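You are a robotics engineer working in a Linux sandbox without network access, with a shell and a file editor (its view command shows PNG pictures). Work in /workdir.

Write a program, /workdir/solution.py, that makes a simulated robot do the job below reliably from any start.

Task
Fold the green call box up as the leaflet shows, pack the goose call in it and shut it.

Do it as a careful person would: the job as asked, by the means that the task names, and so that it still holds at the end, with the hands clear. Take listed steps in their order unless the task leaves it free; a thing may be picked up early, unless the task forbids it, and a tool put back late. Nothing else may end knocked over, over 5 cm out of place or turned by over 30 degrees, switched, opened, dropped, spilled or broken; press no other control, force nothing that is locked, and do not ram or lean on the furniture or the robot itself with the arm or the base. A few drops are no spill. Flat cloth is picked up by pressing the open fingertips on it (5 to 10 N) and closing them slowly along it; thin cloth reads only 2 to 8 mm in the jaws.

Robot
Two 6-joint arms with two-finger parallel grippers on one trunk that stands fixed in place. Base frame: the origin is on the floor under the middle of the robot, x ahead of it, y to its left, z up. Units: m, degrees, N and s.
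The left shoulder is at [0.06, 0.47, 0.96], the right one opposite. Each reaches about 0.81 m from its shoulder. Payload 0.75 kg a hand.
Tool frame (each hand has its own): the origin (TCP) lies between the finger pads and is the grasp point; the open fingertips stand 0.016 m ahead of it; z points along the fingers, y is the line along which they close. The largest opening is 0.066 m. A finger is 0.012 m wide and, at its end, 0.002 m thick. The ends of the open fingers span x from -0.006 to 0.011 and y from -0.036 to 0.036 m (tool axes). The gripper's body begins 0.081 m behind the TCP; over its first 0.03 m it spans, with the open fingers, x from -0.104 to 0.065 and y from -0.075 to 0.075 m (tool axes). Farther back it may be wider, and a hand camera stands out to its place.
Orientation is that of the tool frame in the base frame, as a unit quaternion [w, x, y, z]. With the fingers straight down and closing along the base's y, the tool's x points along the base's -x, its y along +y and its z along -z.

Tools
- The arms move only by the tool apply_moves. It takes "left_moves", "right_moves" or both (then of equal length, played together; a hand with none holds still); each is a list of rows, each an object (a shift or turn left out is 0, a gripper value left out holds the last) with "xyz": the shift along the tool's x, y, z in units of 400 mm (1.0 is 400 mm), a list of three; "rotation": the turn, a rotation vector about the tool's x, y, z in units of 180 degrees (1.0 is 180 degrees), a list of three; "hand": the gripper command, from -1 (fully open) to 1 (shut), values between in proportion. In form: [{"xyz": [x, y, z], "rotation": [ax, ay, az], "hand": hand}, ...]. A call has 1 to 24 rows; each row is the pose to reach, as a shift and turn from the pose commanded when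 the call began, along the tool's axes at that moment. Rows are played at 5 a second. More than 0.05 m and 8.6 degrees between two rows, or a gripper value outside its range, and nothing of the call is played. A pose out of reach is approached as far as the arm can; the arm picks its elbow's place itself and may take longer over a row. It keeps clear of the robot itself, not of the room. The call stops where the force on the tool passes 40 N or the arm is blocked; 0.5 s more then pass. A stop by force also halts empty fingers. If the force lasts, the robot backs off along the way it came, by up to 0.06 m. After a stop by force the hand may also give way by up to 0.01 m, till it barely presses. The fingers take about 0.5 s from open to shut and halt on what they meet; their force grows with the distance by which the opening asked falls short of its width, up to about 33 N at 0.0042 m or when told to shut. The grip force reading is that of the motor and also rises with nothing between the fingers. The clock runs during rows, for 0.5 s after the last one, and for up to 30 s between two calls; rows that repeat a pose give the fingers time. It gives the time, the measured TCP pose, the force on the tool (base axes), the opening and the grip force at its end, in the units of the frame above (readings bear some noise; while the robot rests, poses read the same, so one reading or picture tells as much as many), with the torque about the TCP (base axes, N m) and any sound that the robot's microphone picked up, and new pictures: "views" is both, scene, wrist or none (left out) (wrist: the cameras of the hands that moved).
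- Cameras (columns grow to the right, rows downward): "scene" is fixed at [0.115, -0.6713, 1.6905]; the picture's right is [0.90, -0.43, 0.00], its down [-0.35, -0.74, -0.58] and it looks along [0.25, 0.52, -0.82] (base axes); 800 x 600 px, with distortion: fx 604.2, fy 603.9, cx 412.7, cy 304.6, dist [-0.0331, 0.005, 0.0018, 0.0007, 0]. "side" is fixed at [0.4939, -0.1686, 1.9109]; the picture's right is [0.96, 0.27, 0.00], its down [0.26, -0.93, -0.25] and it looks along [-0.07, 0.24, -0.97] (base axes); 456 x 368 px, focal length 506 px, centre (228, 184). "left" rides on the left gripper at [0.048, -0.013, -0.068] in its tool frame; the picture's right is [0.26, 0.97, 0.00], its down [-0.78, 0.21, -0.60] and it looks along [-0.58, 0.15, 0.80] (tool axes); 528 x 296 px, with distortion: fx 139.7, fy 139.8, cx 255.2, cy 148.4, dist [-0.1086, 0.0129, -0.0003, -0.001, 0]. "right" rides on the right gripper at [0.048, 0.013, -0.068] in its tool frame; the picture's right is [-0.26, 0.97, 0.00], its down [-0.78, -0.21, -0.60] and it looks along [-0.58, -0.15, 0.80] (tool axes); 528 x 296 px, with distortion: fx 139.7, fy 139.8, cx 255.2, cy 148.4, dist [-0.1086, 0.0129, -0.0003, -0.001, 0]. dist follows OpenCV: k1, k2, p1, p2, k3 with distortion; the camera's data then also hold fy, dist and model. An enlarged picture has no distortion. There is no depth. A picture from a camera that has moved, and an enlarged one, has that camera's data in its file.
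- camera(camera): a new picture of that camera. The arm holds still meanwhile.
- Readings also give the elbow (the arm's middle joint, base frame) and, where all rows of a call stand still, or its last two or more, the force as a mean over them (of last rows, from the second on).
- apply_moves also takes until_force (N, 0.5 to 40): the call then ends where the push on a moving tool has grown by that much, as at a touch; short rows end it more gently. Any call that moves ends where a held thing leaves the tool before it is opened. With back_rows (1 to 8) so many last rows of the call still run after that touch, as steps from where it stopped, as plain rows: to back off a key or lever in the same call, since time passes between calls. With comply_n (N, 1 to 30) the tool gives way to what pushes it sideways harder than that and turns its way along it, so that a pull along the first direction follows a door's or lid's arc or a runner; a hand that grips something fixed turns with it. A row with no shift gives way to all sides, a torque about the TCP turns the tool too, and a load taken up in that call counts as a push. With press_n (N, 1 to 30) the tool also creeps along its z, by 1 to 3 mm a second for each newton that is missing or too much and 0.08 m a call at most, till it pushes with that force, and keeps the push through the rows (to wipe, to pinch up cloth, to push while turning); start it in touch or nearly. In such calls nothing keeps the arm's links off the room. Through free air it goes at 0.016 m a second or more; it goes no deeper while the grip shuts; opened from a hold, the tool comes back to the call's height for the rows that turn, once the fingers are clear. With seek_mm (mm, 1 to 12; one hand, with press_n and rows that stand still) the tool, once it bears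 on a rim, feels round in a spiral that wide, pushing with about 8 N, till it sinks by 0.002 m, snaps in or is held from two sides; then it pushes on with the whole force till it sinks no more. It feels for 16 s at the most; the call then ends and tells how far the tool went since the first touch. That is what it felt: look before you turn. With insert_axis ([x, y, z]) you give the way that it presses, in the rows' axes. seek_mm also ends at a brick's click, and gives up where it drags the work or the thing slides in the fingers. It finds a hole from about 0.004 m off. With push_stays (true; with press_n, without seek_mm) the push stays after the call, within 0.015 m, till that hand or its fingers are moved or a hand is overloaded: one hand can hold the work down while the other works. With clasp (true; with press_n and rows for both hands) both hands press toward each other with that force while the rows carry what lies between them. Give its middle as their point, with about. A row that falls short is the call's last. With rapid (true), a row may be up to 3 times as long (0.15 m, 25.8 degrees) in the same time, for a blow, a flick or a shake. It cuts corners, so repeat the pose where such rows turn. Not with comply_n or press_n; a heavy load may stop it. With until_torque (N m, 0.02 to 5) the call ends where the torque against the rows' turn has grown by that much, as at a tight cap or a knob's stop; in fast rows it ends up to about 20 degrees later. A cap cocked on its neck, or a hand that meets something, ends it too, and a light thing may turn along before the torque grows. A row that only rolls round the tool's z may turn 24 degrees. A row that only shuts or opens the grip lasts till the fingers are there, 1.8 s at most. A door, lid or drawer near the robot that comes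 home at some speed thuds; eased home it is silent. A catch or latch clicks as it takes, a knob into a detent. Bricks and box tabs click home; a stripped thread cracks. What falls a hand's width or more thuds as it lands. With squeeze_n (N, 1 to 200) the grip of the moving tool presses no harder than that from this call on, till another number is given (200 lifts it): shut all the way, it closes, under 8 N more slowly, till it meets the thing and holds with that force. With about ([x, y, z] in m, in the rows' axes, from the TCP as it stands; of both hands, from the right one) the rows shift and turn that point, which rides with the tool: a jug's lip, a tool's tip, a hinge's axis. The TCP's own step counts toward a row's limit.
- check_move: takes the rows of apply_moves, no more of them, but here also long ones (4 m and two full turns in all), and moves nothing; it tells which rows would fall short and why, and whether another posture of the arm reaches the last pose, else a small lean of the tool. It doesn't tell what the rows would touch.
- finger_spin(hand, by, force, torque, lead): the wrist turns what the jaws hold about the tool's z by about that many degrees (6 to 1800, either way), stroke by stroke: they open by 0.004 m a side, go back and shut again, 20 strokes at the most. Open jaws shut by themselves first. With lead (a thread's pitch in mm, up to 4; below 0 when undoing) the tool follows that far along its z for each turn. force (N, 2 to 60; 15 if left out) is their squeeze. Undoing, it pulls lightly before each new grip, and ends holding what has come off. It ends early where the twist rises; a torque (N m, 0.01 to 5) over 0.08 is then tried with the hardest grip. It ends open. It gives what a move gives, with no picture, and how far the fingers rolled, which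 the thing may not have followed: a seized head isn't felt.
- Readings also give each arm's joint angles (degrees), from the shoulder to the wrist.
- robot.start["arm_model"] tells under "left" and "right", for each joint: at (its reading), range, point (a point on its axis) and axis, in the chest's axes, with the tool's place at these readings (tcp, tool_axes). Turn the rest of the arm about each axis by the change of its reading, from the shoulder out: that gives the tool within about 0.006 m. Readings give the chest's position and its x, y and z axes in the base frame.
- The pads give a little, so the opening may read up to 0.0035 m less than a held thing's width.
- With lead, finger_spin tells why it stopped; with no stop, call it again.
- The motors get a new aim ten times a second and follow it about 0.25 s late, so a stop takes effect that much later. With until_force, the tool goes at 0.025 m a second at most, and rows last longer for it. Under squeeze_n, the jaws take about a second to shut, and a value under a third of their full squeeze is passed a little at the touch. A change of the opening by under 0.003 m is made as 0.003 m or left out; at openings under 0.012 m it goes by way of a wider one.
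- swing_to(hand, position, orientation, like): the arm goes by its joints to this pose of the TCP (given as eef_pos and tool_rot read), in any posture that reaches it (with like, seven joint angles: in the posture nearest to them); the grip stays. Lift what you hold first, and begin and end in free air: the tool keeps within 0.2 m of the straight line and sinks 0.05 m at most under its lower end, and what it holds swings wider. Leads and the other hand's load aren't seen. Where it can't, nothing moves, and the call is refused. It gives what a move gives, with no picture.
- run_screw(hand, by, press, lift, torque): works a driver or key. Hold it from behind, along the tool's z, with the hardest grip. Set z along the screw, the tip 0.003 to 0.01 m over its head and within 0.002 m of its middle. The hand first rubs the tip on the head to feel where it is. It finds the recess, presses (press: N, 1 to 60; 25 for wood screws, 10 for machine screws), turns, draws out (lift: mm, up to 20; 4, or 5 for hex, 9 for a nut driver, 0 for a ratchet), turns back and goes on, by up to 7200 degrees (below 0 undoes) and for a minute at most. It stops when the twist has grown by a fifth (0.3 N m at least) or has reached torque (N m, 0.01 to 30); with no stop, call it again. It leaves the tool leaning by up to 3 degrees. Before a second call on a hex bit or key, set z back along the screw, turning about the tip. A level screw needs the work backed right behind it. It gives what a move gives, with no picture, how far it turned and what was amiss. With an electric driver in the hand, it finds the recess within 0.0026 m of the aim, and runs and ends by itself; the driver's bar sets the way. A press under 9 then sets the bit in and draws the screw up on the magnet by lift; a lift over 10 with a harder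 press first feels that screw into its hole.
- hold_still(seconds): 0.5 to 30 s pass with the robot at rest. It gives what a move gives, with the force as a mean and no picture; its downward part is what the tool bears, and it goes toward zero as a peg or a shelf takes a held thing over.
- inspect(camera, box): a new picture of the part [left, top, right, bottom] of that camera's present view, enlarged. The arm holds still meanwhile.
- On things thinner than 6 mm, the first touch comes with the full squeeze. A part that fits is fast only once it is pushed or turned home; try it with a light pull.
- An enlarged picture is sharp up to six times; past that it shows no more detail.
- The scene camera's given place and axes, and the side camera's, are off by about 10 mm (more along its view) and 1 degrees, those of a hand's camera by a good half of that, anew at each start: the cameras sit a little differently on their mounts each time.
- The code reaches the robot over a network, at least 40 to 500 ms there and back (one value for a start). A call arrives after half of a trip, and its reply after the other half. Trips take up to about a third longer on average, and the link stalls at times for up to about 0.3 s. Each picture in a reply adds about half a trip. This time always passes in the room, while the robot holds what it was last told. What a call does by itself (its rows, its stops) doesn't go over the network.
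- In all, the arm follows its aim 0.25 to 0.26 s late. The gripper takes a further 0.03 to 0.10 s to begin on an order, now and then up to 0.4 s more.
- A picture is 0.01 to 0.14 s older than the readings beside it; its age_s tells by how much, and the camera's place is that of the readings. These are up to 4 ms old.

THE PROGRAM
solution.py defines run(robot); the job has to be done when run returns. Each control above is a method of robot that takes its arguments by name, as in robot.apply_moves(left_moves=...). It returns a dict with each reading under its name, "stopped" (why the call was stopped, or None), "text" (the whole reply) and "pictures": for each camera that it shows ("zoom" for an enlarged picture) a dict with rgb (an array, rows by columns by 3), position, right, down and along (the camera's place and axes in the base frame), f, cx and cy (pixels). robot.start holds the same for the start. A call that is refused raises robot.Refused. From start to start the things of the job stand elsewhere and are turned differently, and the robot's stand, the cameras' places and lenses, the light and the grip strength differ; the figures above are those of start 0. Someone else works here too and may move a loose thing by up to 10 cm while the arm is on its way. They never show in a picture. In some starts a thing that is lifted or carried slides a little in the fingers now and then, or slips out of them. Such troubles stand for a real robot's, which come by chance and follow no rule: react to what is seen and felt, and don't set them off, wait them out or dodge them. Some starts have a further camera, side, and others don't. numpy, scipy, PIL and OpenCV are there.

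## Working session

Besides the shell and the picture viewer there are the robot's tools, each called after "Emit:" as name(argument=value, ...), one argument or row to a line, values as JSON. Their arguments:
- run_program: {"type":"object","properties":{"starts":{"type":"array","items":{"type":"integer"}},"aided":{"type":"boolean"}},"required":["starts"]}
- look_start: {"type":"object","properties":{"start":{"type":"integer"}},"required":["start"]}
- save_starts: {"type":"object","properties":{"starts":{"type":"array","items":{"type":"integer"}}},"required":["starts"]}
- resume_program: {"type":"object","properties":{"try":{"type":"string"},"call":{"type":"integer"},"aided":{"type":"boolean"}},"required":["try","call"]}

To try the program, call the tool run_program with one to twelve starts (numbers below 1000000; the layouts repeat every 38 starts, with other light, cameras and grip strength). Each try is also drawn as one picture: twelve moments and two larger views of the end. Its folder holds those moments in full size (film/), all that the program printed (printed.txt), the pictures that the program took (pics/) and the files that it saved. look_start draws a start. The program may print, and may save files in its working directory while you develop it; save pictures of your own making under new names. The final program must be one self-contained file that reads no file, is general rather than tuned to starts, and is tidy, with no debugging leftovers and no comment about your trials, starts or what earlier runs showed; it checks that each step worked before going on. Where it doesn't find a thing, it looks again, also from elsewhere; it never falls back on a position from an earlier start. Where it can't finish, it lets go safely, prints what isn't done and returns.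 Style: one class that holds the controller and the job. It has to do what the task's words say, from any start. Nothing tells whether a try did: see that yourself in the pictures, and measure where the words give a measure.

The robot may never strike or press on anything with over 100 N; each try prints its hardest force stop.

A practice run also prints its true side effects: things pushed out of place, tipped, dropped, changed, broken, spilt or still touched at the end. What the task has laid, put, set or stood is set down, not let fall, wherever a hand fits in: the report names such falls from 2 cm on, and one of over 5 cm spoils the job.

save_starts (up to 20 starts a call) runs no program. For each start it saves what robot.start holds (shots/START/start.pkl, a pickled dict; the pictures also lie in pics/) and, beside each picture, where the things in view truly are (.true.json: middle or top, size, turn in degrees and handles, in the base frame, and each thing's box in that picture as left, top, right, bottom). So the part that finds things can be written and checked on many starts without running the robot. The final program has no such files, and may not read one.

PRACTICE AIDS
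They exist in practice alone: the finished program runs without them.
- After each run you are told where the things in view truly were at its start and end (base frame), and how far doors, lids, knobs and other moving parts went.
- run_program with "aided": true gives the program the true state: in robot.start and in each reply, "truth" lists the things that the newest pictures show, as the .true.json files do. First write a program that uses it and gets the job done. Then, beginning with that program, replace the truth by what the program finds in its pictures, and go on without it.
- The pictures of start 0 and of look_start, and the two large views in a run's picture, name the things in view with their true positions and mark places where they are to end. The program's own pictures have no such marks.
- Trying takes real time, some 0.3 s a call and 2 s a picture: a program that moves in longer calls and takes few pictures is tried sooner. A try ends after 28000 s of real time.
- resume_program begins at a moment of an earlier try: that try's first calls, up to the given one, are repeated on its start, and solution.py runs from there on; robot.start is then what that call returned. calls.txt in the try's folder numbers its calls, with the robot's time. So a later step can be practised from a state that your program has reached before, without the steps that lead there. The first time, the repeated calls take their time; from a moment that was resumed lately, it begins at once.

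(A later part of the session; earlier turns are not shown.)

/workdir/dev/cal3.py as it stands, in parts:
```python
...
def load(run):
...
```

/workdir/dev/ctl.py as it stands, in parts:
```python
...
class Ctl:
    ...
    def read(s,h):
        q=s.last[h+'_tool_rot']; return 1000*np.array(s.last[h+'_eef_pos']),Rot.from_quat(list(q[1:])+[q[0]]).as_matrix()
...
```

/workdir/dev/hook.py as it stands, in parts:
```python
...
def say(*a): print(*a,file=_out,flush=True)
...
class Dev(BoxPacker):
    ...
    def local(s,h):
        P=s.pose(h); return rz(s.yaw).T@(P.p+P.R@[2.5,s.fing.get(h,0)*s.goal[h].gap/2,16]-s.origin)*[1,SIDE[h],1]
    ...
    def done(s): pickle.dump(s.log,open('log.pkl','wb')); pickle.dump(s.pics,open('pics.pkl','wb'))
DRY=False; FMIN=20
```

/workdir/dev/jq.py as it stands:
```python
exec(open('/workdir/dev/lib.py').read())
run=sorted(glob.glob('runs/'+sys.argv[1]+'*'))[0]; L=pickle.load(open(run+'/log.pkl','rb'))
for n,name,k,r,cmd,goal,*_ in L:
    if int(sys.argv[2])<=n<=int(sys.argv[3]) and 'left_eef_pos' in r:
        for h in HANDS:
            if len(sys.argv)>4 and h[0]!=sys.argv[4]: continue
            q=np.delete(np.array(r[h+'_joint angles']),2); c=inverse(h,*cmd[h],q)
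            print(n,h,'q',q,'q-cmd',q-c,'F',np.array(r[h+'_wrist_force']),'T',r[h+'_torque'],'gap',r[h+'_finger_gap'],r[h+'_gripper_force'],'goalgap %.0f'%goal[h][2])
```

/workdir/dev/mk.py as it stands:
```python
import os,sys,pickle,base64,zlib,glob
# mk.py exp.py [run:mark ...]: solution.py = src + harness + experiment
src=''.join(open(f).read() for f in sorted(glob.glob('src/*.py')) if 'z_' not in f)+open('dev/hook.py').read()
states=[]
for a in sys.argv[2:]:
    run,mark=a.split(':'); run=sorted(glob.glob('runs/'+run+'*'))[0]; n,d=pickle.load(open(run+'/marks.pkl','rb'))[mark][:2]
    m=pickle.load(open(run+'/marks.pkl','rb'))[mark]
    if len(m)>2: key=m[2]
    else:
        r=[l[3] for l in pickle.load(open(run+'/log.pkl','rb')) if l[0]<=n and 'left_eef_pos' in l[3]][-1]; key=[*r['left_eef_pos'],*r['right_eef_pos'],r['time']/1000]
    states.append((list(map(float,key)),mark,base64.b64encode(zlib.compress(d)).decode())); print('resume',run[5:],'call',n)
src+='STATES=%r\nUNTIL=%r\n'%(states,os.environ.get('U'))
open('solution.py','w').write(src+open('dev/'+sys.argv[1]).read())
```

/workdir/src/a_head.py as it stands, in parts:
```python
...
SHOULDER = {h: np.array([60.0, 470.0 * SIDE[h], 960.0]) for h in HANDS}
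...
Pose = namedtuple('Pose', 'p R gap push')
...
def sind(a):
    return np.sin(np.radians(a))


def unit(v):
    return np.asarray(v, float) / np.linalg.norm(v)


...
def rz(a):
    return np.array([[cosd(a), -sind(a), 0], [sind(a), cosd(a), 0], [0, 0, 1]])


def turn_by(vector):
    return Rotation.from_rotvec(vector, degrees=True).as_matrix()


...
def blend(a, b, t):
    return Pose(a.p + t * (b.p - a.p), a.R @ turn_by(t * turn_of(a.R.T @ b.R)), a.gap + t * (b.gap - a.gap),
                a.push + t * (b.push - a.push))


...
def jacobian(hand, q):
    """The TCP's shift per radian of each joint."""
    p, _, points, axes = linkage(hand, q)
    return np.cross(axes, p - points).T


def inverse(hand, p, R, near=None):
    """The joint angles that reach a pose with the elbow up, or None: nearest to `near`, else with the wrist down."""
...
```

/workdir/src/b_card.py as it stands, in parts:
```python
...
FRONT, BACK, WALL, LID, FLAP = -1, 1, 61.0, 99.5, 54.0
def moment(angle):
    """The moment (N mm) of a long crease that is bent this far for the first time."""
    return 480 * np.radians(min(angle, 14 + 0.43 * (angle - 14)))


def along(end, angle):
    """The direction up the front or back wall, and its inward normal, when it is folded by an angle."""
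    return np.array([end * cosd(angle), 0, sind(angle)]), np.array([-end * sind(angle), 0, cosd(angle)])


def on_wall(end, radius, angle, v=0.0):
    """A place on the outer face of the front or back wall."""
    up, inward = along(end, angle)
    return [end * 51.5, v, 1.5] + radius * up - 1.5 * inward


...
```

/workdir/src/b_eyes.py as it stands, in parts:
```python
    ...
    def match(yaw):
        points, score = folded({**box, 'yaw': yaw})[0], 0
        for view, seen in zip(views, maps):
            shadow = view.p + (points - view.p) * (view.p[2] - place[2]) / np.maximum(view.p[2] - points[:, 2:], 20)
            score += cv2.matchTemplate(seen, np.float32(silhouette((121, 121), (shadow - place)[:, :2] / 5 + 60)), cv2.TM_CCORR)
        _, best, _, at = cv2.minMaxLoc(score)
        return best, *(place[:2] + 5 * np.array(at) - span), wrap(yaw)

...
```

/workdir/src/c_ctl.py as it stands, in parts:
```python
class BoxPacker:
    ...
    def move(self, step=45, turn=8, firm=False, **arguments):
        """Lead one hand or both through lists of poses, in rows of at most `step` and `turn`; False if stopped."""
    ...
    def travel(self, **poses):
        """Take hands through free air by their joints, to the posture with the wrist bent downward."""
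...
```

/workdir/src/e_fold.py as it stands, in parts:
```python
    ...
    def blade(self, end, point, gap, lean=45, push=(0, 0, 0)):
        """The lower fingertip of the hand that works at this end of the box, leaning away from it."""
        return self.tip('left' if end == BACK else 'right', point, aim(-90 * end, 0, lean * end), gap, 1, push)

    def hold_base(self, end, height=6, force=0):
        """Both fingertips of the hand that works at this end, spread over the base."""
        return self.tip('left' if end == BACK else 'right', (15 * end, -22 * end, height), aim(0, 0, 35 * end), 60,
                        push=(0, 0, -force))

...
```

Emit:
run_program(
  starts=[1,3,5,7],
  aided=true,
)

```text
start 1: the program ran to its end; ended at 689 s after 331 calls; force stops 2, the hardest at 40 N; side effects: none; picture: runs/052_start1/film.png
truly, at the start (base frame, m): green call box middle [0.288, 0.068, 0.741], turned -96.0 degrees; goose call middle [0.491, -0.181, 0.756], turned -64.0 degrees; green call box inside top [0.292, 0.067, 0.743], turned -96.0 degrees; green call box right wall top middle [0.272, -0.094, 0.741], turned to -0.0 degrees (shut 90.0, open 0.0); green call box right outer wall middle [0.275, -0.061, 0.741], turned to -0.0 degrees (shut 90.0, open 0.0); green call box right inner wall middle [0.269, -0.127, 0.741], turned to -0.0 degrees (shut 90.0, open 0.0); green call box left outer wall middle [0.301, 0.196, 0.741], turned to -0.0 degrees (shut 90.0, open 0.0); green call box right back ear middle [0.357, -0.057, 0.741], turned to 0.0 degrees (shut 90.0, open 0.0); green call box right front ear middle [0.196, -0.041, 0.741], turned to -0.0 degrees (shut 90.0, open 0.0); green call box left back ear middle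 [0.38, 0.176, 0.741], turned to 0.0 degrees (shut 90.0, open 0.0); green call box left wall top middle [0.305, 0.23, 0.741], turned to -0.0 degrees (shut 90.0, open 0.0); green call box left front ear middle [0.22, 0.193, 0.741], turned to -0.0 degrees (shut 90.0, open 0.0); green call box back wall middle [0.37, 0.059, 0.741], turned to -0.0 degrees (shut 90.0, open 0.0); green call box left inner wall middle [0.308, 0.263, 0.741], turned to -0.0 degrees (shut 90.0, open 0.0); green call box front wall middle [0.207, 0.076, 0.741], turned to 0.0 degrees (shut 90.0, open 0.0); green call box left lid wing middle [0.461, 0.16, 0.741], turned to 0.0 degrees (shut 90.0, open 0.0)
truly, at the end (base frame, m): green call box middle [0.327, 0.037, 0.741], turned -87.0 degrees; green call box right wall top middle [0.332, -0.058, 0.802], turned to 94.9 degrees (shut 90.0, open 0.0); green call box left wall top middle [0.32, 0.182, 0.785], turned to 48.9 degrees (shut 90.0, open 0.0); green call box left lid wing middle [0.328, 0.138, 0.823], turned to -52.8 degrees (shut 90.0, open 0.0); green call box right lid wing middle [0.335, -0.05, 0.783], turned to 88.9 degrees (shut 90.0, open 0.0); green call box left inner wall middle [0.322, 0.153, 0.795], turned to 77.0 degrees (shut 90.0, open 0.0); green call box right outer wall middle [0.332, -0.061, 0.772], turned to 89.5 degrees (shut 90.0, open 0.0); green call box right front ear middle [0.302, -0.059, 0.771], turned to 89.4 degrees (shut 90.0, open 0.0); green call box right inner wall middle [0.332, -0.054, 0.772], turned to 84.4 degrees (shut 90.0, open 0.0); green call box left outer wall middle [0.321, 0.159, 0.762], turned to 41.0 degrees (shut 90.0, open 0.0); green call box left back ear middle [0.361, 0.117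, 0.771], turned to 138.6 degrees (shut 90.0, open 0.0); green call box left front ear middle [0.286, 0.113, 0.771], turned to 139.5 degrees (shut 90.0, open 0.0); green call box lid middle [0.332, 0.038, 0.805], turned to 89.0 degrees (shut 90.0, open 0.0); green call box tuck flap middle [0.28, 0.035, 0.781], turned to 89.7 degrees (shut 90.0, open 0.0); green call box front wall middle [0.275, 0.035, 0.772], turned to 88.3 degrees (shut 90.0, open 0.0); green call box back wall middle [0.38, 0.04, 0.772], turned to 87.6 degrees (shut 90.0, open 0.0)
truly, parts that move: green call box right wall top turns from 90 (shut) to 0 (open) degrees: -0 at the start, -0 to 95.1 on the way, 94.9 at the end; green call box right outer wall turns from 90 (shut) to 0 (open) degrees: -0 at the start, -0 to 90.8 on the way, 89.5 at the end; green call box right inner wall turns from 90 (shut) to 0 (open) degrees: -0 at the start, -0.1 to 111.4 on the way, 84.4 at the end; green call box left outer wall turns from 90 (shut) to 0 (open) degrees: -0 at the start, -0 to 90.9 on the way, 41 at the end; green call box right back ear turns from 90 (shut) to 0 (open) degrees: 0 at the start, -20.3 to 162.8 on the way, 89.4 at the end; green call box right front ear turns from 90 (shut) to 0 (open) degrees: -0 at the start, -30.9 to 172 on the way, 89.4 at the end; green call box left back ear turns from 90 (shut) to 0 (open) degrees: 0 at the start, -20.3 to 164.2 on the way, 138.6 at the end; green call box left wall top turns from 90 (shut) to 0 (open) degrees: -0 at the start, -0 to 97.9 on the way, 48.9 at the end

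start 3: the program crashed; ended at 258 s after 169 calls; force stops 0; side effects: none; picture: runs/052_start3/film.png
truly, at the start (base frame, m): green call box middle [0.311, 0.082, 0.742], turned -67.0 degrees; goose call middle [0.415, -0.133, 0.757], turned 36.0 degrees; green call box inside top [0.315, 0.083, 0.743], turned -67.0 degrees; green call box right inner wall middle [0.389, -0.098, 0.741], turned to -0.0 degrees (shut 90.0, open 0.0); green call box right wall top middle [0.376, -0.068, 0.741], turned to -0.0 degrees (shut 90.0, open 0.0); green call box right front ear middle [0.284, -0.058, 0.742], turned to -0.0 degrees (shut 90.0, open 0.0); green call box right outer wall middle [0.362, -0.037, 0.742], turned to -0.0 degrees (shut 90.0, open 0.0); green call box left back ear middle [0.339, 0.221, 0.741], turned to 0.0 degrees (shut 90.0, open 0.0); green call box left lid wing middle [0.417, 0.246, 0.741], turned to 0.0 degrees (shut 90.0, open 0.0); green call box back wall middle [0.387, 0.114, 0.741], turned to 0.0 degrees (shut 90.0, open 0.0); green call box left outer wall middle [0.26, 0.2, 0.742], turned to -0.0 degrees (shut 90.0, open 0.0); green call box lid middle [0.46, 0.146, 0.741], turned to -0.0 degrees (shut 90.0, open 0.0); green call box left wall top middle [0.247, 0.231, 0.742], turned to -0.0 degrees (shut 90.0, open 0.0); green call box right back ear middle [0.432, 0.006, 0.741], turned to 0.0 degrees (shut 90.0, open 0.0); green call box left inner wall middle [0.234, 0.261, 0.742], turned to -0.0 degrees (shut 90.0, open 0.0); green call box tuck flap middle [0.531, 0.176, 0.741], turned to -0.0 degrees (shut 90.0, open 0.0)
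truly, at the end (base frame, m): green call box middle [0.335, 0.058, 0.742], turned 1.0 degrees; goose call middle [0.576, -0.273, 0.756], turned 88.0 degrees; green call box inside top [0.335, 0.062, 0.743], turned 1.0 degrees; green call box tuck flap middle [0.33, 0.297, 0.742], turned to 0.0 degrees (shut 90.0, open 0.0); green call box front wall middle [0.337, -0.023, 0.742], turned to 0.0 degrees (shut 90.0, open 0.0); green call box left front ear middle [0.219, -0.025, 0.742], turned to 0.3 degrees (shut 90.0, open 0.0); green call box lid middle [0.332, 0.221, 0.742], turned to -0.1 degrees (shut 90.0, open 0.0); green call box right front ear middle [0.454, -0.02, 0.742], turned to 0.0 degrees (shut 90.0, open 0.0); green call box left lid wing middle [0.222, 0.218, 0.742], turned to 0.3 degrees (shut 90.0, open 0.0); green call box left outer wall middle [0.206, 0.056, 0.742], turned to 0.2 degrees (shut 90.0, open 0.0); green call box right lid wing middle [0.441, 0.223, 0.742], turned to 0.3 degrees (shut 90.0, open 0.0); green call box left wall top middle [0.172, 0.055, 0.742], turned to 0.0 degrees (shut 90.0, open 0.0); green call box right outer wall middle [0.464, 0.061, 0.742], turned to 0.1 degrees (shut 90.0, open 0.0); green call box back wall middle [0.333, 0.14, 0.742], turned to 0.0 degrees (shut 90.0, open 0.0); green call box left inner wall middle [0.139, 0.054, 0.742], turned to 0.0 degrees (shut 90.0, open 0.0); green call box right wall top middle [0.498, 0.062, 0.742], turned to -0.0 degrees (shut 90.0, open 0.0)
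truly, parts that move: green call box right inner wall turns from 90 (shut) to 0 (open) degrees: -0 at the start, -0 to 0.2 on the way, 0.1 at the end; green call box right wall top turns from 90 (shut) to 0 (open) degrees: -0 at the start, -0 to -0 on the way, -0 at the end; green call box right front ear turns from 90 (shut) to 0 (open) degrees: -0 at the start, -0.1 to -0 on the way, 0 at the end; green call box right outer wall turns from 90 (shut) to 0 (open) degrees: -0 at the start, -0.2 to 0.1 on the way, 0.1 at the end; green call box left back ear turns from 90 (shut) to 0 (open) degrees: 0 at the start, 0 to 0.3 on the way, 0.3 at the end; green call box left lid wing turns from 90 (shut) to 0 (open) degrees: 0 at the start, 0 to 0.3 on the way, 0.3 at the end; green call box back wall turns from 90 (shut) to 0 (open) degrees: 0 at the start, 0 to 0.1 on the way, 0 at the end; green call box left outer wall turns from 90 (shut) to 0 (open) degrees: -0 at the start, -0 to 0.5 on the way, 0.2 at the end
Traceback (most recent call last):
  File "solution.py", line 1280, in run
    f(); c.mark(n)
    ~^^
  File "solution.py", line 849, in loosen
    raise Trouble('no fingertip gets under the blank')
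<run_path>.Trouble: no fingertip gets under the blank

start 5: the program crashed; ended at 328 s after 182 calls; force stops 1, the hardest at 40 N; side effects: none; picture: runs/052_start5/film.png
truly, at the start (base frame, m): green call box middle [0.363, 0.003, 0.741], turned -84.0 degrees; goose call middle [0.444, -0.218, 0.756], turned 47.0 degrees; green call box inside top [0.367, 0.003, 0.743], turned -84.0 degrees; green call box right inner wall middle [0.384, -0.192, 0.741], turned to -0.0 degrees (shut 90.0, open 0.0); green call box right wall top middle [0.381, -0.159, 0.741], turned to -0.0 degrees (shut 90.0, open 0.0); green call box left outer wall middle [0.349, 0.131, 0.742], turned to 0.0 degrees (shut 90.0, open 0.0); green call box left wall top middle [0.345, 0.164, 0.742], turned to -0.0 degrees (shut 90.0, open 0.0); green call box left front ear middle [0.27, 0.111, 0.741], turned to -0.0 degrees (shut 90.0, open 0.0); green call box right outer wall middle [0.377, -0.126, 0.741], turned to -0.0 degrees (shut 90.0, open 0.0); green call box right front ear middle [0.296, -0.123, 0.741], turned to -0.0 degrees (shut 90.0, open 0.0); green call box left inner wall middle [0.341, 0.197, 0.742], turned to -0.0 degrees (shut 90.0, open 0.0); green call box left back ear middle [0.43, 0.128, 0.741], turned to 0.0 degrees (shut 90.0, open 0.0); green call box front wall middle [0.282, -0.006, 0.741], turned to 0.0 degrees (shut 90.0, open 0.0); green call box back wall middle [0.445, 0.012, 0.741], turned to -0.0 degrees (shut 90.0, open 0.0); green call box right back ear middle [0.456, -0.105, 0.741], turned to 0.0 degrees (shut 90.0, open 0.0); green call box left lid wing middle [0.512, 0.129, 0.741], turned to 0.0 degrees (shut 90.0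, open 0.0)
truly, at the end (base frame, m): green call box middle [0.342, 0.047, 0.742], turned 4.0 degrees; goose call middle [0.574, -0.275, 0.756], turned 91.0 degrees; green call box inside top [0.342, 0.051, 0.743], turned 4.0 degrees; green call box tuck flap middle [0.325, 0.286, 0.742], turned to -0.0 degrees (shut 90.0, open 0.0); green call box front wall middle [0.348, -0.035, 0.742], turned to 0.1 degrees (shut 90.0, open 0.0); green call box left front ear middle [0.231, -0.042, 0.742], turned to 0.3 degrees (shut 90.0, open 0.0); green call box lid middle [0.331, 0.209, 0.742], turned to -0.0 degrees (shut 90.0, open 0.0); green call box right front ear middle [0.466, -0.025, 0.742], turned to 0.1 degrees (shut 90.0, open 0.0); green call box right lid wing middle [0.44, 0.217, 0.742], turned to 0.2 degrees (shut 90.0, open 0.0); green call box left outer wall middle [0.214, 0.037, 0.742], turned to 0.2 degrees (shut 90.0, open 0.0); green call box left lid wing middle [0.222, 0.201, 0.742], turned to 0.0 degrees (shut 90.0, open 0.0); green call box left wall top middle [0.18, 0.035, 0.742], turned to -0.1 degrees (shut 90.0, open 0.0); green call box right outer wall middle [0.471, 0.056, 0.742], turned to 0.1 degrees (shut 90.0, open 0.0); green call box left inner wall middle [0.147, 0.033, 0.742], turned to -0.0 degrees (shut 90.0, open 0.0); green call box back wall middle [0.336, 0.129, 0.742], turned to 0.0 degrees (shut 90.0, open 0.0); green call box right wall top middle [0.505, 0.059, 0.742], turned to -0.0 degrees (shut 90.0, open 0.0)
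truly, parts that move: green call box right inner wall turns from 90 (shut) to 0 (open) degrees: -0 at the start, -0 to -0 on the way, -0 at the end; green call box right wall top turns from 90 (shut) to 0 (open) degrees: -0 at the start, -0 to -0 on the way, -0 at the end; green call box left outer wall turns from 90 (shut) to 0 (open) degrees: 0 at the start, 0 to 0.2 on the way, 0.2 at the end; green call box left wall top turns from 90 (shut) to 0 (open) degrees: -0 at the start, -0.1 to -0 on the way, -0.1 at the end; green call box left front ear turns from 90 (shut) to 0 (open) degrees: -0 at the start, -0 to 0.3 on the way, 0.3 at the end; green call box right outer wall turns from 90 (shut) to 0 (open) degrees: -0 at the start, -0 to 0.2 on the way, 0.1 at the end; green call box right front ear turns from 90 (shut) to 0 (open) degrees: -0 at the start, -0 to 0.1 on the way, 0.1 at the end; green call box left inner wall turns from 90 (shut) to 0 (open) degrees: -0 at the start, -0 to -0 on the way, -0 at the end
Traceback (most recent call last):
  File "solution.py", line 1280, in run
    f(); c.mark(n)
    ~^^
  File "solution.py", line 849, in loosen
    raise Trouble('no fingertip gets under the blank')
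<run_path>.Trouble: no fingertip gets under the blank

start 7: the program crashed; ended at 323 s after 178 calls; force stops 0; side effects: none; picture: runs/052_start7/film.png
truly, at the start (base frame, m): green call box middle [0.353, 0.168, 0.741], turned -74.0 degrees; goose call middle [0.483, -0.144, 0.756], turned 145.0 degrees; green call box inside top [0.357, 0.169, 0.743], turned -74.0 degrees; green call box left outer wall middle [0.317, 0.292, 0.741], turned to -0.0 degrees (shut 90.0, open 0.0); green call box left wall top middle [0.308, 0.324, 0.741], turned to -0.0 degrees (shut 90.0, open 0.0); green call box left back ear middle [0.398, 0.303, 0.741], turned to 0.0 degrees (shut 90.0, open 0.0); green call box left inner wall middle [0.299, 0.356, 0.741], turned to -0.0 degrees (shut 90.0, open 0.0); green call box right front ear middle [0.308, 0.032, 0.741], turned to -0.0 degrees (shut 90.0, open 0.0); green call box left front ear middle [0.243, 0.258, 0.741], turned to -0.0 degrees (shut 90.0, open 0.0); green call box left lid wing middle [0.479, 0.317, 0.741], turned to 0.0 degrees (shut 90.0, open 0.0); green call box right wall top middle [0.397, 0.011, 0.741], turned to -0.0 degrees (shut 90.0, open 0.0); green call box right inner wall middle [0.406, -0.021, 0.741], turned to -0.0 degrees (shut 90.0, open 0.0); green call box right outer wall middle [0.388, 0.044, 0.741], turned to -0.0 degrees (shut 90.0, open 0.0); green call box back wall middle [0.432, 0.19, 0.741], turned to -0.0 degrees (shut 90.0, open 0.0); green call box front wall middle [0.274, 0.145, 0.741], turned to 0.0 degrees (shut 90.0, open 0.0); green call box lid middle [0.509, 0.212, 0.741], turned to -0.0 degrees (shut 90.0, open 0.0)
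truly, at the end (base frame, m): green call box middle [0.343, 0.053, 0.742], turned 3.0 degrees; goose call middle [0.58, -0.274, 0.756], turned 90.0 degrees; green call box inside top [0.343, 0.057, 0.743], turned 3.0 degrees; green call box front wall middle [0.348, -0.029, 0.742], turned to 0.0 degrees (shut 90.0, open 0.0); green call box tuck flap middle [0.328, 0.292, 0.742], turned to -0.0 degrees (shut 90.0, open 0.0); green call box left front ear middle [0.23, -0.035, 0.742], turned to 0.3 degrees (shut 90.0, open 0.0); green call box lid middle [0.333, 0.215, 0.742], turned to -0.0 degrees (shut 90.0, open 0.0); green call box right front ear middle [0.465, -0.021, 0.742], turned to 0.0 degrees (shut 90.0, open 0.0); green call box left outer wall middle [0.214, 0.045, 0.742], turned to 0.3 degrees (shut 90.0, open 0.0); green call box left lid wing middle [0.224, 0.208, 0.742], turned to 0.2 degrees (shut 90.0, open 0.0); green call box right lid wing middle [0.442, 0.222, 0.742], turned to 0.3 degrees (shut 90.0, open 0.0); green call box left wall top middle [0.18, 0.043, 0.742], turned to 0.0 degrees (shut 90.0, open 0.0); green call box right outer wall middle [0.472, 0.061, 0.742], turned to 0.0 degrees (shut 90.0, open 0.0); green call box left inner wall middle [0.147, 0.041, 0.742], turned to 0.0 degrees (shut 90.0, open 0.0); green call box back wall middle [0.338, 0.135, 0.742], turned to 0.0 degrees (shut 90.0, open 0.0); green call box right wall top middle [0.505, 0.063, 0.742], turned to 0.0 degrees (shut 90.0, open 0.0)
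truly, parts that move: green call box left outer wall turns from 90 (shut) to 0 (open) degrees: -0 at the start, -0 to 0.3 on the way, 0.3 at the end; green call box left wall top turns from 90 (shut) to 0 (open) degrees: -0 at the start, -0 to -0 on the way, 0 at the end; green call box left back ear turns from 90 (shut) to 0 (open) degrees: 0 at the start, 0 to 0.3 on the way, 0.3 at the end; green call box left inner wall turns from 90 (shut) to 0 (open) degrees: -0 at the start, -0 to -0 on the way, 0 at the end; green call box right front ear turns from 90 (shut) to 0 (open) degrees: -0 at the start, -0.1 to -0 on the way, 0 at the end; green call box left front ear turns from 90 (shut) to 0 (open) degrees: -0 at the start, -0 to 0.3 on the way, 0.3 at the end; green call box left lid wing turns from 90 (shut) to 0 (open) degrees: 0 at the start, 0 to 0.2 on the way, 0.2 at the end; green call box right wall top turns from 90 (shut) to 0 (open) degrees: -0 at the start, -0 to -0 on the way, 0 at the end
Traceback (most recent call last):
  File "solution.py", line 1280, in run
    f(); c.mark(n)
    ~^^
  File "solution.py", line 849, in loosen
    raise Trouble('no fingertip gets under the blank')
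<run_path>.Trouble: no fingertip gets under the blank
```

```bash
cd /workdir; cat > dev/sum.sh <<'E'
#!/bin/bash
# one line per step of each run of a batch
for r in runs/$1*; do echo "$r"; python3 - $r <<'P'
import sys,re
st={};line=[];shown={}
for l in open(sys.argv[1]+'/out.txt'):
    if l.startswith('#'):
        for k,v in re.findall(r' (\w+)=(\S+)',l.split('|',1)[1]): st[k]=v
        n=l.split()[0]
        if 'stopped' in l: line.append(n+('SLIP' if 'left the tool' in l else 'stop'))
        if 'heard' in l: line.append(n+l.split('heard:')[1].split()[0])
        if 'out of reach' in l: line.append(n+'reach')
    elif l.startswith('=='):
        d=' '.join('%s=%s'%(k,v) for k,v in st.items() if shown.get(k,'0')!=v and (k in('box','call') or abs(int(v)-int(shown.get(k,0)))>3)); shown.update({k:v for k,v in st.items() if ' %s='%k in ' '+d})
        w=l.split(); print(' ',w[1],w[3],d,*line); line=[]
    elif l.startswith('  look'):
        m=re.match(r'  look (\S+) (\[.*?\]) (.*)',l); big={k:v for k,v in eval(m[3]).items() if abs(v[0]-v[1])>(22 if 'ear' in k else 9)}
        if float(m[1])<.9 or big: line.append('look%s%s'%(m[1],str(big).replace(' ','') if big else ''))
    elif not l.startswith(('offset','  seen')): line.append(l.strip()[:100])
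print('  END',' '.join('%s=%s'%(k,v) for k,v in st.items() if shown.get(k,'0')!=v and (k in('box','call') or abs(int(v)-int(shown.get(k,0)))>3)),*line)
P
grep -h "Trouble\|Error\|not done" $r/printed.txt | tail -1; done
E
chmod +x dev/sum.sh; dev/sum.sh 052
```

```text
runs/052_start1
  cal 44 box=(288,68,741,-6) call=(491,-181,756,-64)
  parked 54 call=(577,-277,756,-90)
  turned 80 box=(337,56,742,92) #62stop
  loose 116 box=(340,55,742,93) F=15 Lid=7
  front 125 box=(341,55,741,93) F=147 Lfe=-25 Rfe=-25
  lid 131 box=(341,55,741,92) B=21 Lid=27
  both 133 box=(341,54,741,91) B=140 Lid=-28 T=5 Lbe=-4 Rbe=-4
  walls 141 box=(341,53,741,92) F=89 B=85 Lid=-6 Lfe=-15 Rfe=-15 Lbe=-8 Rbe=-8
  faced 150 box=(385,0,741,1) look0.83
  earsL 174 box=(386,-1,741,0) F=73 B=70 Lfe=103 Lbe=98
  earsR 198 Rfe=103 Rbe=97
  sideL 227 box=(401,2,741,-9) F=88 B=85 Lfe=90 Lbe=93 Li=62 Lo=52 Lt=48 look0.88
  sideR 252 box=(399,1,741,11) Rt=93 Rfe=89 Ro=90 Rbe=89 Lo=46 Ri=86 #242click look0.94{'righttop':(72,93,6),'rightinner':(118,86,6)}
  held 260 box=(354,19,742,0) B=89 Lo=42
  wingL 267 box=(340,12,742,7) Lw=10
  flap 274 box=(348,17,745,0,4) T=69
  wings 289 box=(337,39,741,0) T=57 Rw=87 look0.80{'leftwing':(143,10,2),'righttop':(73,93,3),'rightinner':(117,87,3)}
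  packed 304 box=(336,38,741,0) call=(353,40,759,-89) T=52 look0.71{'leftwing':(139,10,2),'righttop':(74,93,3),'rightinner':(116,87,3)}
  shut 331 box=(327,37,741,3) call=(345,31,759,-93) Lid=89 T=90 Lfe=140 Lbe=139 Li=77 Lw=-53 #318stop look1.09{'leftfrontear':(89,140,4),'leftbackear':(90,139,4),'leftinner':(66,77,3),'leftwing':(139,-53,4),'righttop':(73,95,3),'rightinner':(116,84,3)}
  END 
runs/052_start3
  cal 44 box=(311,82,742,23) call=(415,-133,757,36,1)
  parked 54 box=(312,80,742,23) call=(576,-273,756,88)
  turned 68 box=(330,62,742,90)
  END box=(335,58,742,91)
<run_path>.Trouble: no fingertip gets under the blank
runs/052_start5
  cal 44 box=(363,3,741,6) call=(444,-218,756,47)
  parked 54 box=(363,3,742,6) call=(574,-275,756,91)
  turned 77 box=(336,51,742,93)
  END box=(342,47,742,94) #117stop
<run_path>.Trouble: no fingertip gets under the blank
runs/052_start7
  cal 44 box=(353,168,741,16) call=(483,-144,756,145)
  parked 54 call=(580,-274,756,90)
  turned 77 box=(336,60,742,93)
  END box=(343,53,742,93)
<run_path>.Trouble: no fingertip gets under the blank
```

```bash
cd /workdir && for s in 3 5 7 1; do echo start $s; grep offset runs/052_start$s/out.txt; sed -n '/== turned/,/== loose/p' runs/052_start$s/out.txt | cut -c1-110 | sed -n '4,6p;12,14p;20,22p'; done;  sed -n '/== earsR/,/== sideL/p' runs/052_start1/out.txt | cut -c1-150 | tail -18
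```

```text
start 3
offset [-0.13 -0.36 0.36 1.41 -1.24 0.01] [0.86 0.25 -0.11 -2.42 -0.62 4.19]
#71 L[15 -19 6] e[-0 3 0] F[7 6 24] R[-120 37 0] e[-3 -2 -0] F[-12 -9 14] | box=(330,62,741,90)
#72 R[-110 29 13] e[-0 -3 -4] | F=12 box=(331,62,741,90)
#73 R[-86 20 43] e[13 -13 3] | F=0
#82 L[14 -22 15] e[-1 0 0] R[-120 41 7] e[-1 -1 -1] |
#83 L[16 -20 6] e[1 2 0] F[7 4 24] R[-121 40 0] e[-2 -1 -0] | box=(331,61,741,90)
#84 R[-110 29 14] e[-0 -3 -4] | F=13 box=(332,61,741,90)
#93 L[13 -21 61] e[-2 1 1] R[-128 53 61] e[-0 1 1] |
#94 L[13 -20 15] e[-2 2 0] R[-118 36 7] e[-2 -1 -0] |
#95 L[15 -20 6] e[0 2 0] F[5 1 22] R[-118 36 0] e[-2 -1 -0] | box=(332,61,741,90)
start 5
offset [-0.73 -0.34 0.10 2.09 0.13 -0.39] [0.71 -0.10 0.19 -1.05 -1.50 4.49]
#80 L[18 -21 6] e[3 1 -0] F[8 4 22] R[-117 34 1] e[0 -3 0] | box=(336,50,741,93)
#81 R[-88 17 25] e[22 -15 8] | box=(337,50,741,94)
#82 R[-81 18 42] e[17 -14 3] |
#91 L[14 -25 18] e[-1 -3 2] R[-120 39 8] e[-1 -0 0] |
#92 L[17 -21 6] e[2 1 -0] F[8 7 21] R[-121 38 1] e[-2 -1 0] F[-11 -10 15] | box=(337,49,741,94)
#93 R[-110 29 14] e[-0 -3 -4] | F=12 box=(338,50,741,94)
#102 L[13 -19 59] e[-2 3 -1] R[-126 49 62] e[1 1 2] |
#103 L[12 -19 14] e[-3 3 -1] R[-116 35 8] e[0 -2 0] |
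#104 L[14 -18 6] e[-1 4 -0] F[6 4 23] R[-116 34 1] e[-0 -2 0] F[-1 0 16] | box=(338,49,741,94)
start 7
offset [0.58 0.29 -0.66 -0.38 -0.16 -1.57] [-0.83 -0.45 0.56 1.26 0.41 0.78]
#80 L[15 -20 7] e[0 1 1] F[5 3 21] R[-118 36 2] e[-1 -2 2] F[-11 -9 17] | box=(337,59,741,93)
#81 R[-112 33 14] e[-2 1 -3] | F=11
#82 R[-83 19 44] e[15 -13 4] | F=0
#91 L[15 -23 15] e[0 -1 0] R[-119 40 5] e[-0 0 -2] |
#92 L[17 -21 7] e[2 1 1] F[9 8 22] R[-119 40 2] e[-0 -0 2] | box=(337,58,741,94)
#93 R[-111 33 15] e[-1 1 -3] | F=11 box=(337,58,741,93)
#102 L[14 -22 60] e[-1 -0 -0] R[-128 50 60] e[-0 1 -0] |
#103 L[15 -22 14] e[0 -0 -1] R[-115 37 7] e[1 -0 -0] |
#104 L[16 -22 7] e[1 0 1] F[5 4 23] R[-116 36 2] e[0 -1 2] F[-4 -2 16] | box=(338,57,741,93)
start 1
offset [-0.25 -0.04 -0.39 1.04 0.37 1.70] [0.95 -0.01 -0.08 -1.74 -0.76 -2.78]
#83 L[15 -19 6] e[0 3 0] F[13 10 26] R[-118 36 2] e[-1 -2 1] | box=(337,55,741,92)
#84 R[-110 31 12] e[-0 -1 -6] | F=10 box=(338,55,741,92)
#85 R[-83 17 41] e[16 -15 1] | F=1
#94 L[14 -21 16] e[-1 1 1] R[-121 41 8] e[-2 1 0] |
#95 L[16 -20 7] e[1 2 1] F[10 6 25] R[-121 41 1] e[-2 0 1] F[-8 -7 13] | box=(339,54,741,93)
#96 R[-110 30 15] e[-0 -2 -3] | F=14
#105 L[281 -9 62] e[0 -0 1] R[-13 22 60] e[2 0 -0] |
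#106 L[271 -3 7] e[1 -1 -0] R[-15 21 15] e[0 -1 -0] |
#107 L[271 -0 2] e[1 2 1] F[6 5 27] R[-17 20 7] e[-2 -2 1] F[-9 -5 23] | box=(339,54,741,93)
#208 R[-52 40 101] e[-0 0 1] | Lt=59 Ro=0 box=(398,-4,741,-11)
#209 R[-9 125 112] e[1 -0 2] g0.0 | Li=9 Lt=57 box=(398,-6,741,-11)
#210 R[23 77 70] e[-1 1 -1] g0.0 |
#211 R[5 73 49] e[-6 -3 -1] g0.0 | B=92 Lfe=103 Li=8 Lw=-1 Rbe=106 box=(400,-8,741,-10)
#212 L[6 54 53] e[3 1 -0] | B=91 Li=31 Lw=-2 Lo=89 Lt=87
#213 L[5 61 38] e[2 0 1] | F=89 Lbe=94 Lfe=92 Li=56 Lo=88 Lt=90
#214 L[3 70 29] e[-0 -2 2] | Lbe=90 Lfe=90 Li=63 Lo=89 Lt=98 Rbe=104 box=(400,-7,741,-10)
#215 L[3 92 33] e[-2 -3 1] g8.4 F[11 -12 -8] | Li=110 Lw=-1 Lo=90 Lt=70 Rbe=98 Ro=1 box=(402,-2,743,-10,1)
#216 L[2 93 33] e[-3 -2 1] g8.7 F[12 -12 -8] | Rbe=97 box=(401,-1,743,-10,1)
#217 L[2 93 18] e[-3 -2 -2] g9.3 | Rbe=96 box=(401,-1,741,-9)
#218 L[6 93 101] e[1 -2 1] | B=92 F=88 Lbe=89 Li=65 Lo=81 Lt=57 Rbe=95 box=(402,0,741,-10)
#219 R[-10 121 110] e[0 -4 -0] g0.0 | Li=62 Lo=52 Lt=51 Lid=-6 Rbe=94
#220 L[-5 82 76] e[0 0 2] g0.0 |
#221 L[-6 81 67] e[-1 -1 2] g0.0 F[-4 0 17] | B=85 Lbe=93 Li=72 Lo=54 Lt=48
#222 L[-4 110 112] e[1 -0 2] g0.0 | Li=62 Lo=52 Ro=0 box=(401,2,741,-9)
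#223 L[-52 167 200] e[3 0 1] R[34 279 197] e[1 2 -3] |
  look 0.88 [0.1 -0.3 -0.3] {'right front ear': (117, 103, 4), 'right back ear': (100, 94, 3)}
== sideL call 227 t=458
```

```bash
cd /workdir && python3 dev/jq.py 052_start3 71 73 r; python3 dev/jq.py 052_start1 95 98 r; python3 dev/jq.py 048_start2 103 104 r; cat > /tmp/a.py <<'E'
exec(open('/workdir/dev/lib.py').read())
L=pickle.load(open('runs/052_start3/log.pkl','rb'))
for i,l in enumerate(L):
    if l[0] in(72,73):
        p,R=L[i-1][4]['right']; q=np.delete(np.array(l[3]['right_joint angles']),2)
        for m in l[6]['moves']['right_moves']:
            c=inverse('right',p+R@np.array(m['xyz'])*400,R@turn_by(np.array(m['rotation'])*180),q); print(l[0],np.round(c,2).tolist())
J=jacobian('right',q); print(J)
E
python3 /tmp/a.py
```

```text
71 right q [49.5 43.  84.8 16.6 42.3 37.9] q-cmd [-0.2 -0.4  0.3 -0.1  0.5  0.2] F [ -9.3 -12.1  14.2] T [-0.06, -0.22, -0.16] gap 0.0361 0.8 goalgap 36
72 right q [50.8 41.9 83.8 16.1 44.3 38.6] q-cmd [-2.1  2.8  1.7 -0.2  0.2 -0.6] F [  0.8  -7.2 -12.3] T [0.2, -0.09, -0.15] gap 0.0372 4.2 goalgap 36
73 right q [53.3 40.4 80.3 15.1 47.6 41.1] q-cmd [-0.1  1.9  1.2  0.  -0.4 -0.3] F [ 0.4  0.3 -7.4] T [0.29, -0.18, -0.1] gap 0.0359 0.1 goalgap 36
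95 right q [47.2 44.1 82.7 16.8 44.1 39.6] q-cmd [-0.4 -0.5  0.2 -0.1  0.2 -0. ] F [-6.5 -7.8 12.8] T [-0.11, -0.21, -0.08] gap 0.036 0.4 goalgap 36
96 right q [48.9 43.  81.7 16.4 46.3 40.4] q-cmd [-2.3  2.7  1.5 -0.2  0.1 -0.7] F [  1.6  -4.8 -11.9] T [0.18, -0.1, -0.12] gap 0.0371 3.1 goalgap 36
97 right q [49.9 41.9 78.7 14.7 50.2 43.5] q-cmd [-2.   2.2  1.4 -0.7  0.3  0.1] F [ 1.5 -7.7 -7.5] T [0.1, -0.05, -0.07] gap 0.0368 3.2 goalgap 36
98 right q [44.8 41.8 82.7 16.4 46.1 40.3] q-cmd [ 0.   1.8  0.4  0.1 -0.1 -0.2] F [12.3 12.5 -8. ] T [-0.01, -0.03, 0.02] gap 0.036 0.1 goalgap 36
103 right q [ 42.2  40.  107.3 103.6  36.7 -51.2] q-cmd [-1.2 -0.4  1.   0.2  0.2  0. ] F [ -6.  -11.9  12.4] T [-0.03, 0.23, 0.18] gap 0.0651 0.1 goalgap 66
104 right q [ 43.   36.6 106.8  97.8  35.3 -44.8] q-cmd [-3.3  2.4  1.3 -0.2 -0.2 -1.3] F [ 2.6 -9.4 -9.6] T [-0.03, 0.07, 0.17] gap 0.066 0.4 goalgap 66
72 [50.84, 43.44, 84.53, 16.92, 41.85, 37.7]
72 [51.24, 43.44, 84.53, 16.96, 41.86, 37.7]
72 [51.77, 43.45, 84.52, 17.0, 41.87, 37.7]
72 [51.84, 41.49, 84.47, 17.03, 41.86, 37.71]
72 [51.91, 41.41, 83.39, 17.06, 41.84, 37.72]
72 [51.97, 41.33, 83.33, 17.09, 41.83, 37.73]
72 [52.04, 41.25, 83.27, 17.12, 41.82, 37.74]
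72 [52.11, 41.17, 83.21, 17.15, 41.81, 37.75]
72 [52.17, 41.09, 83.16, 17.18, 41.8, 37.76]
72 [52.24, 41.01, 83.1, 17.21, 41.79, 38.26]
72 [52.31, 40.93, 83.04, 17.24, 41.78, 38.27]
72 [52.37, 40.85, 82.98, 17.28, 41.77, 38.28]
72 [52.44, 40.77, 82.93, 17.31, 41.76, 38.29]
72 [52.51, 40.69, 82.87, 17.34, 41.75, 38.3]
72 [52.58, 40.61, 82.81, 17.37, 41.74, 38.31]
72 [52.64, 40.54, 82.75, 17.4, 41.73, 38.32]
72 [52.71, 40.46, 82.7, 17.43, 41.72, 38.32]
72 [52.78, 40.38, 82.64, 17.46, 41.71, 38.33]
72 [52.77, 40.27, 82.64, 17.43, 42.33, 38.38]
72 [52.77, 40.12, 82.62, 17.37, 42.51, 38.46]
72 [52.77, 39.87, 82.57, 16.68, 42.82, 38.59]
72 [52.78, 39.64, 82.48, 16.58, 43.15, 38.74]
72 [52.81, 39.34, 82.32, 16.44, 43.62, 38.97]
72 [52.85, 39.1, 82.1, 16.28, 44.12, 39.21]
73 [52.9, 38.91, 81.84, 16.12, 44.64, 39.48]
73 [52.96, 38.75, 81.51, 15.95, 45.17, 39.76]
73 [53.03, 38.63, 81.13, 15.78, 45.72, 40.06]
73 [53.12, 38.55, 80.7, 15.6, 46.28, 40.38]
73 [53.22, 38.51, 80.21, 15.43, 46.85, 40.71]
73 [53.33, 38.51, 79.66, 15.25, 47.43, 41.05]
73 [53.45, 38.55, 79.07, 15.07, 48.02, 41.4]
[[-456.6  -92.3 -205.8 -102.4 -143.6    0. ]
 [ 292.4 -123.8 -276.1  100.8 -133.9    0. ]
 [   0.  -540.8 -301.1   33.   -36.5    0. ]]
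```

```bash
cd /workdir && cat > dev/p2.py <<'E'
def run(robot):
    global FMIN; FMIN=99
    c=Dev(robot)
    def pry(end,length,v,top,force,clear,lean,follow):
        self=c
        hand, other = ('left', 'right') if end == BACK else ('right', 'left')
        at = self.blade(end, on_wall(end, length, 0, v) + [0, 0, 0.4], 36, lean)
        lever, inward = np.cross([0, 0, 1], at.p - SHOULDER[hand]), rz(self.yaw) @ [-end, 0, 0]
        def swung(short, up, push=0, down=0):
            R = rz(-np.degrees(short / (lever @ inward)))
            return Pose(SHOULDER[hand] + R @ (at.p - SHOULDER[hand]) + [0, 0, up], R @ at.R, at.gap,push * unit(lever * (lever @ inward)) - [0, 0, down])
        def raised(angle):
            up, normal = along(end, angle)
            return self.blade(end, on_wall(end, length, angle, v) + 0.4 * normal, 36, lean-follow*angle, normal * moment(angle) / length - up * force)
        self.move(step=20, **{hand: [swung(15,25),swung(clear, 7)]})
        self.move(step=2, **{hand: [swung(clear, 0, 0, 3)]})
        route = [blend(swung(clear, 0, 2, 3), swung(0, 0, 3, 3), t) for t in (0.3, 0.6)]
        route += [blend(swung(0, 0, 3, 3), raised(3), t) for t in np.linspace(0, 1, 16)]
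        self.move(step=12, **{hand: route})
        out=[]
        for a in range(3,top+1,4):
            if a>3: self.move(**{hand:[raised(a-2),raised(a)]})
            if DRY: continue
            F=c.T['green call box front wall']['now']; u,vv,w=c.local(hand); n=along(end,F)[1]
            out.append('%d:%.0f s%.1f v%.0f f%.1f'%(a,F,(np.array([u,0,w])-on_wall(end,length,F))@n,vv,c.reply[hand+'_gripper_force']))
            if a>7 and c.reply[hand+'_gripper_force']<.6: break
        say('RES',force,lean,follow,' | '.join(out))
        self.move(step=12, **{hand: [raised(a / 2)._replace(push=np.zeros(3)), swung(22, length * sind(a / 2))]})
    try:
        c.travel(right=c.blade(FRONT,(-135,22,70),36,15),left=c.hold_base(BACK,60))
        c.move(left=[c.hold_base(BACK,15)]); c.move(step=2,left=[c.hold_base(BACK,6,12)])
        for force,lean,follow,top in((10,15,0,19),(15,15,0,19),(10,7,0,19),(15,15,.5,43),(10,15,0,43)):
            pry(FRONT,WALL-.5,32,top,force,5,lean,follow)
            if not DRY and c.T['green call box front wall']['now']>8: break
    finally: c.done()
E
python3 dev/mk.py p2.py 052_start3:turned 052_start5:turned 052_start7:turned && python3 dev/dry.py 3
```

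```text
resume 052_start3 call 68
resume 052_start5 call 77
resume 052_start7 call 77
  #104 ['pry:1261'] {'hands': 20}
  #105 ['pry:1261'] {'hands': 16}
  #106 ['pry:1261'] {'hands': 13}
  #107 ['pry:1261'] {'hands': 10}
time 86 calls 55
```

Emit:
resume_program(
  try="052_start3",
  call=68,
  aided=true,
)

```text
start 3: the program ran to its end; ended at 148 s after 39 calls; force stops 0; side effects: call box is still touched; picture: runs/053_start3/film.png
truly, at the start (base frame, m): green call box middle [0.311, 0.082, 0.742], turned -67.0 degrees; goose call middle [0.415, -0.133, 0.757], turned 36.0 degrees; green call box inside top [0.315, 0.083, 0.743], turned -67.0 degrees; green call box right inner wall middle [0.389, -0.098, 0.741], turned to -0.0 degrees (shut 90.0, open 0.0); green call box right wall top middle [0.376, -0.068, 0.741], turned to -0.0 degrees (shut 90.0, open 0.0); green call box right front ear middle [0.284, -0.058, 0.742], turned to -0.0 degrees (shut 90.0, open 0.0); green call box right outer wall middle [0.362, -0.037, 0.742], turned to -0.0 degrees (shut 90.0, open 0.0); green call box left back ear middle [0.339, 0.221, 0.741], turned to 0.0 degrees (shut 90.0, open 0.0); green call box left lid wing middle [0.417, 0.246, 0.741], turned to 0.0 degrees (shut 90.0, open 0.0); green call box back wall middle [0.387, 0.114, 0.741], turned to 0.0 degrees (shut 90.0, open 0.0); green call box left outer wall middle [0.26, 0.2, 0.742], turned to -0.0 degrees (shut 90.0, open 0.0); green call box lid middle [0.46, 0.146, 0.741], turned to -0.0 degrees (shut 90.0, open 0.0); green call box left wall top middle [0.247, 0.231, 0.742], turned to -0.0 degrees (shut 90.0, open 0.0); green call box right back ear middle [0.432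, 0.006, 0.741], turned to 0.0 degrees (shut 90.0, open 0.0); green call box left inner wall middle [0.234, 0.261, 0.742], turned to -0.0 degrees (shut 90.0, open 0.0); green call box tuck flap middle [0.531, 0.176, 0.741], turned to -0.0 degrees (shut 90.0, open 0.0)
truly, at the end (base frame, m): green call box middle [0.332, 0.062, 0.741], turned 0.0 degrees; goose call middle [0.576, -0.273, 0.756], turned 88.0 degrees; green call box inside top [0.332, 0.066, 0.743], turned 0.0 degrees; green call box back wall middle [0.332, 0.144, 0.741], turned to 0.0 degrees (shut 90.0, open 0.0); green call box right front ear middle [0.449, -0.018, 0.749], turned to 0.0 degrees (shut 90.0, open 0.0); green call box front wall middle [0.331, -0.019, 0.749], turned to 14.0 degrees (shut 90.0, open 0.0); green call box right back ear middle [0.45, 0.142, 0.742], turned to 0.2 degrees (shut 90.0, open 0.0); green call box right outer wall middle [0.461, 0.061, 0.742], turned to 0.1 degrees (shut 90.0, open 0.0); green call box lid middle [0.332, 0.224, 0.742], turned to -0.0 degrees (shut 90.0, open 0.0); green call box left back ear middle [0.215, 0.143, 0.742], turned to 0.2 degrees (shut 90.0, open 0.0); green call box right wall top middle [0.495, 0.061, 0.742], turned to -0.0 degrees (shut 90.0, open 0.0); green call box left outer wall middle [0.203, 0.062, 0.742], turned to 0.1 degrees (shut 90.0, open 0.0); green call box right lid wing middle [0.442, 0.224, 0.742], turned to 0.3 degrees (shut 90.0, open 0.0); green call box left front ear middle [0.214, -0.018, 0.749], turned to 0.2 degrees (shut 90.0, open 0.0); green call box right inner wall middle [0.528, 0.061, 0.742], turned to 0.1 degrees (shut 90.0, open 0.0); green call box left wall top middle [0.169, 0.062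, 0.742], turned to 0.1 degrees (shut 90.0, open 0.0)
truly, parts that move: green call box right inner wall turns from 90 (shut) to 0 (open) degrees: -0 at the start, -0 to 0.2 on the way, 0.1 at the end; green call box right wall top turns from 90 (shut) to 0 (open) degrees: -0 at the start, -0 to -0 on the way, -0 at the end; green call box right front ear turns from 90 (shut) to 0 (open) degrees: -0 at the start, -0.1 to -0 on the way, 0 at the end; green call box right outer wall turns from 90 (shut) to 0 (open) degrees: -0 at the start, -0.2 to 0.1 on the way, 0.1 at the end; green call box left back ear turns from 90 (shut) to 0 (open) degrees: 0 at the start, 0 to 0.2 on the way, 0.2 at the end; green call box left lid wing turns from 90 (shut) to 0 (open) degrees: 0 at the start, 0 to 0.1 on the way, 0.1 at the end; green call box back wall turns from 90 (shut) to 0 (open) degrees: 0 at the start, 0 to 0 on the way, 0 at the end; green call box left outer wall turns from 90 (shut) to 0 (open) degrees: -0 at the start, -0 to 0.1 on the way, 0.1 at the end
```

```bash
cd /workdir; grep "RES\|stop" runs/053*/out.txt | cut -c1-300
```

```text
RES 10 15 0 3:3 s0.5 v29 f6.5 | 7:4 s0.5 v29 f5.0 | 11:8 s0.5 v29 f4.7 | 15:11 s0.8 v29 f4.3 | 19:14 s0.6 v29 f4.5
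RES 15 15 0 3:2 s0.6 v31 f7.8 | 7:6 s0.8 v32 f6.1 | 11:9 s0.8 v31 f6.6 | 15:12 s0.9 v31 f5.9 | 19:15 s0.7 v32 f5.5
RES 10 7 0 3:2 s2.7 v31 f6.3 | 7:4 s2.6 v31 f4.9 | 11:2 s19.5 v16 f0.0
RES 15 15 0.5 3:7 s-0.5 v31 f7.0 | 7:9 s-0.7 v31 f5.3 | 11:12 s-0.6 v31 f5.9 | 15:14 s-0.6 v31 f5.6 | 19:18 s-0.7 v31 f5.2 | 23:22 s-0.9 v31 f5.1 | 27:24 s-0.6 v31 f5.6 | 31:28 s-0.7 v31 f5.5 | 35:31 s-0.6 v31 f4.8 | 39:33 s-0.7 v31 f5.8 | 43:37 s-0.6 v31 f6.3
```

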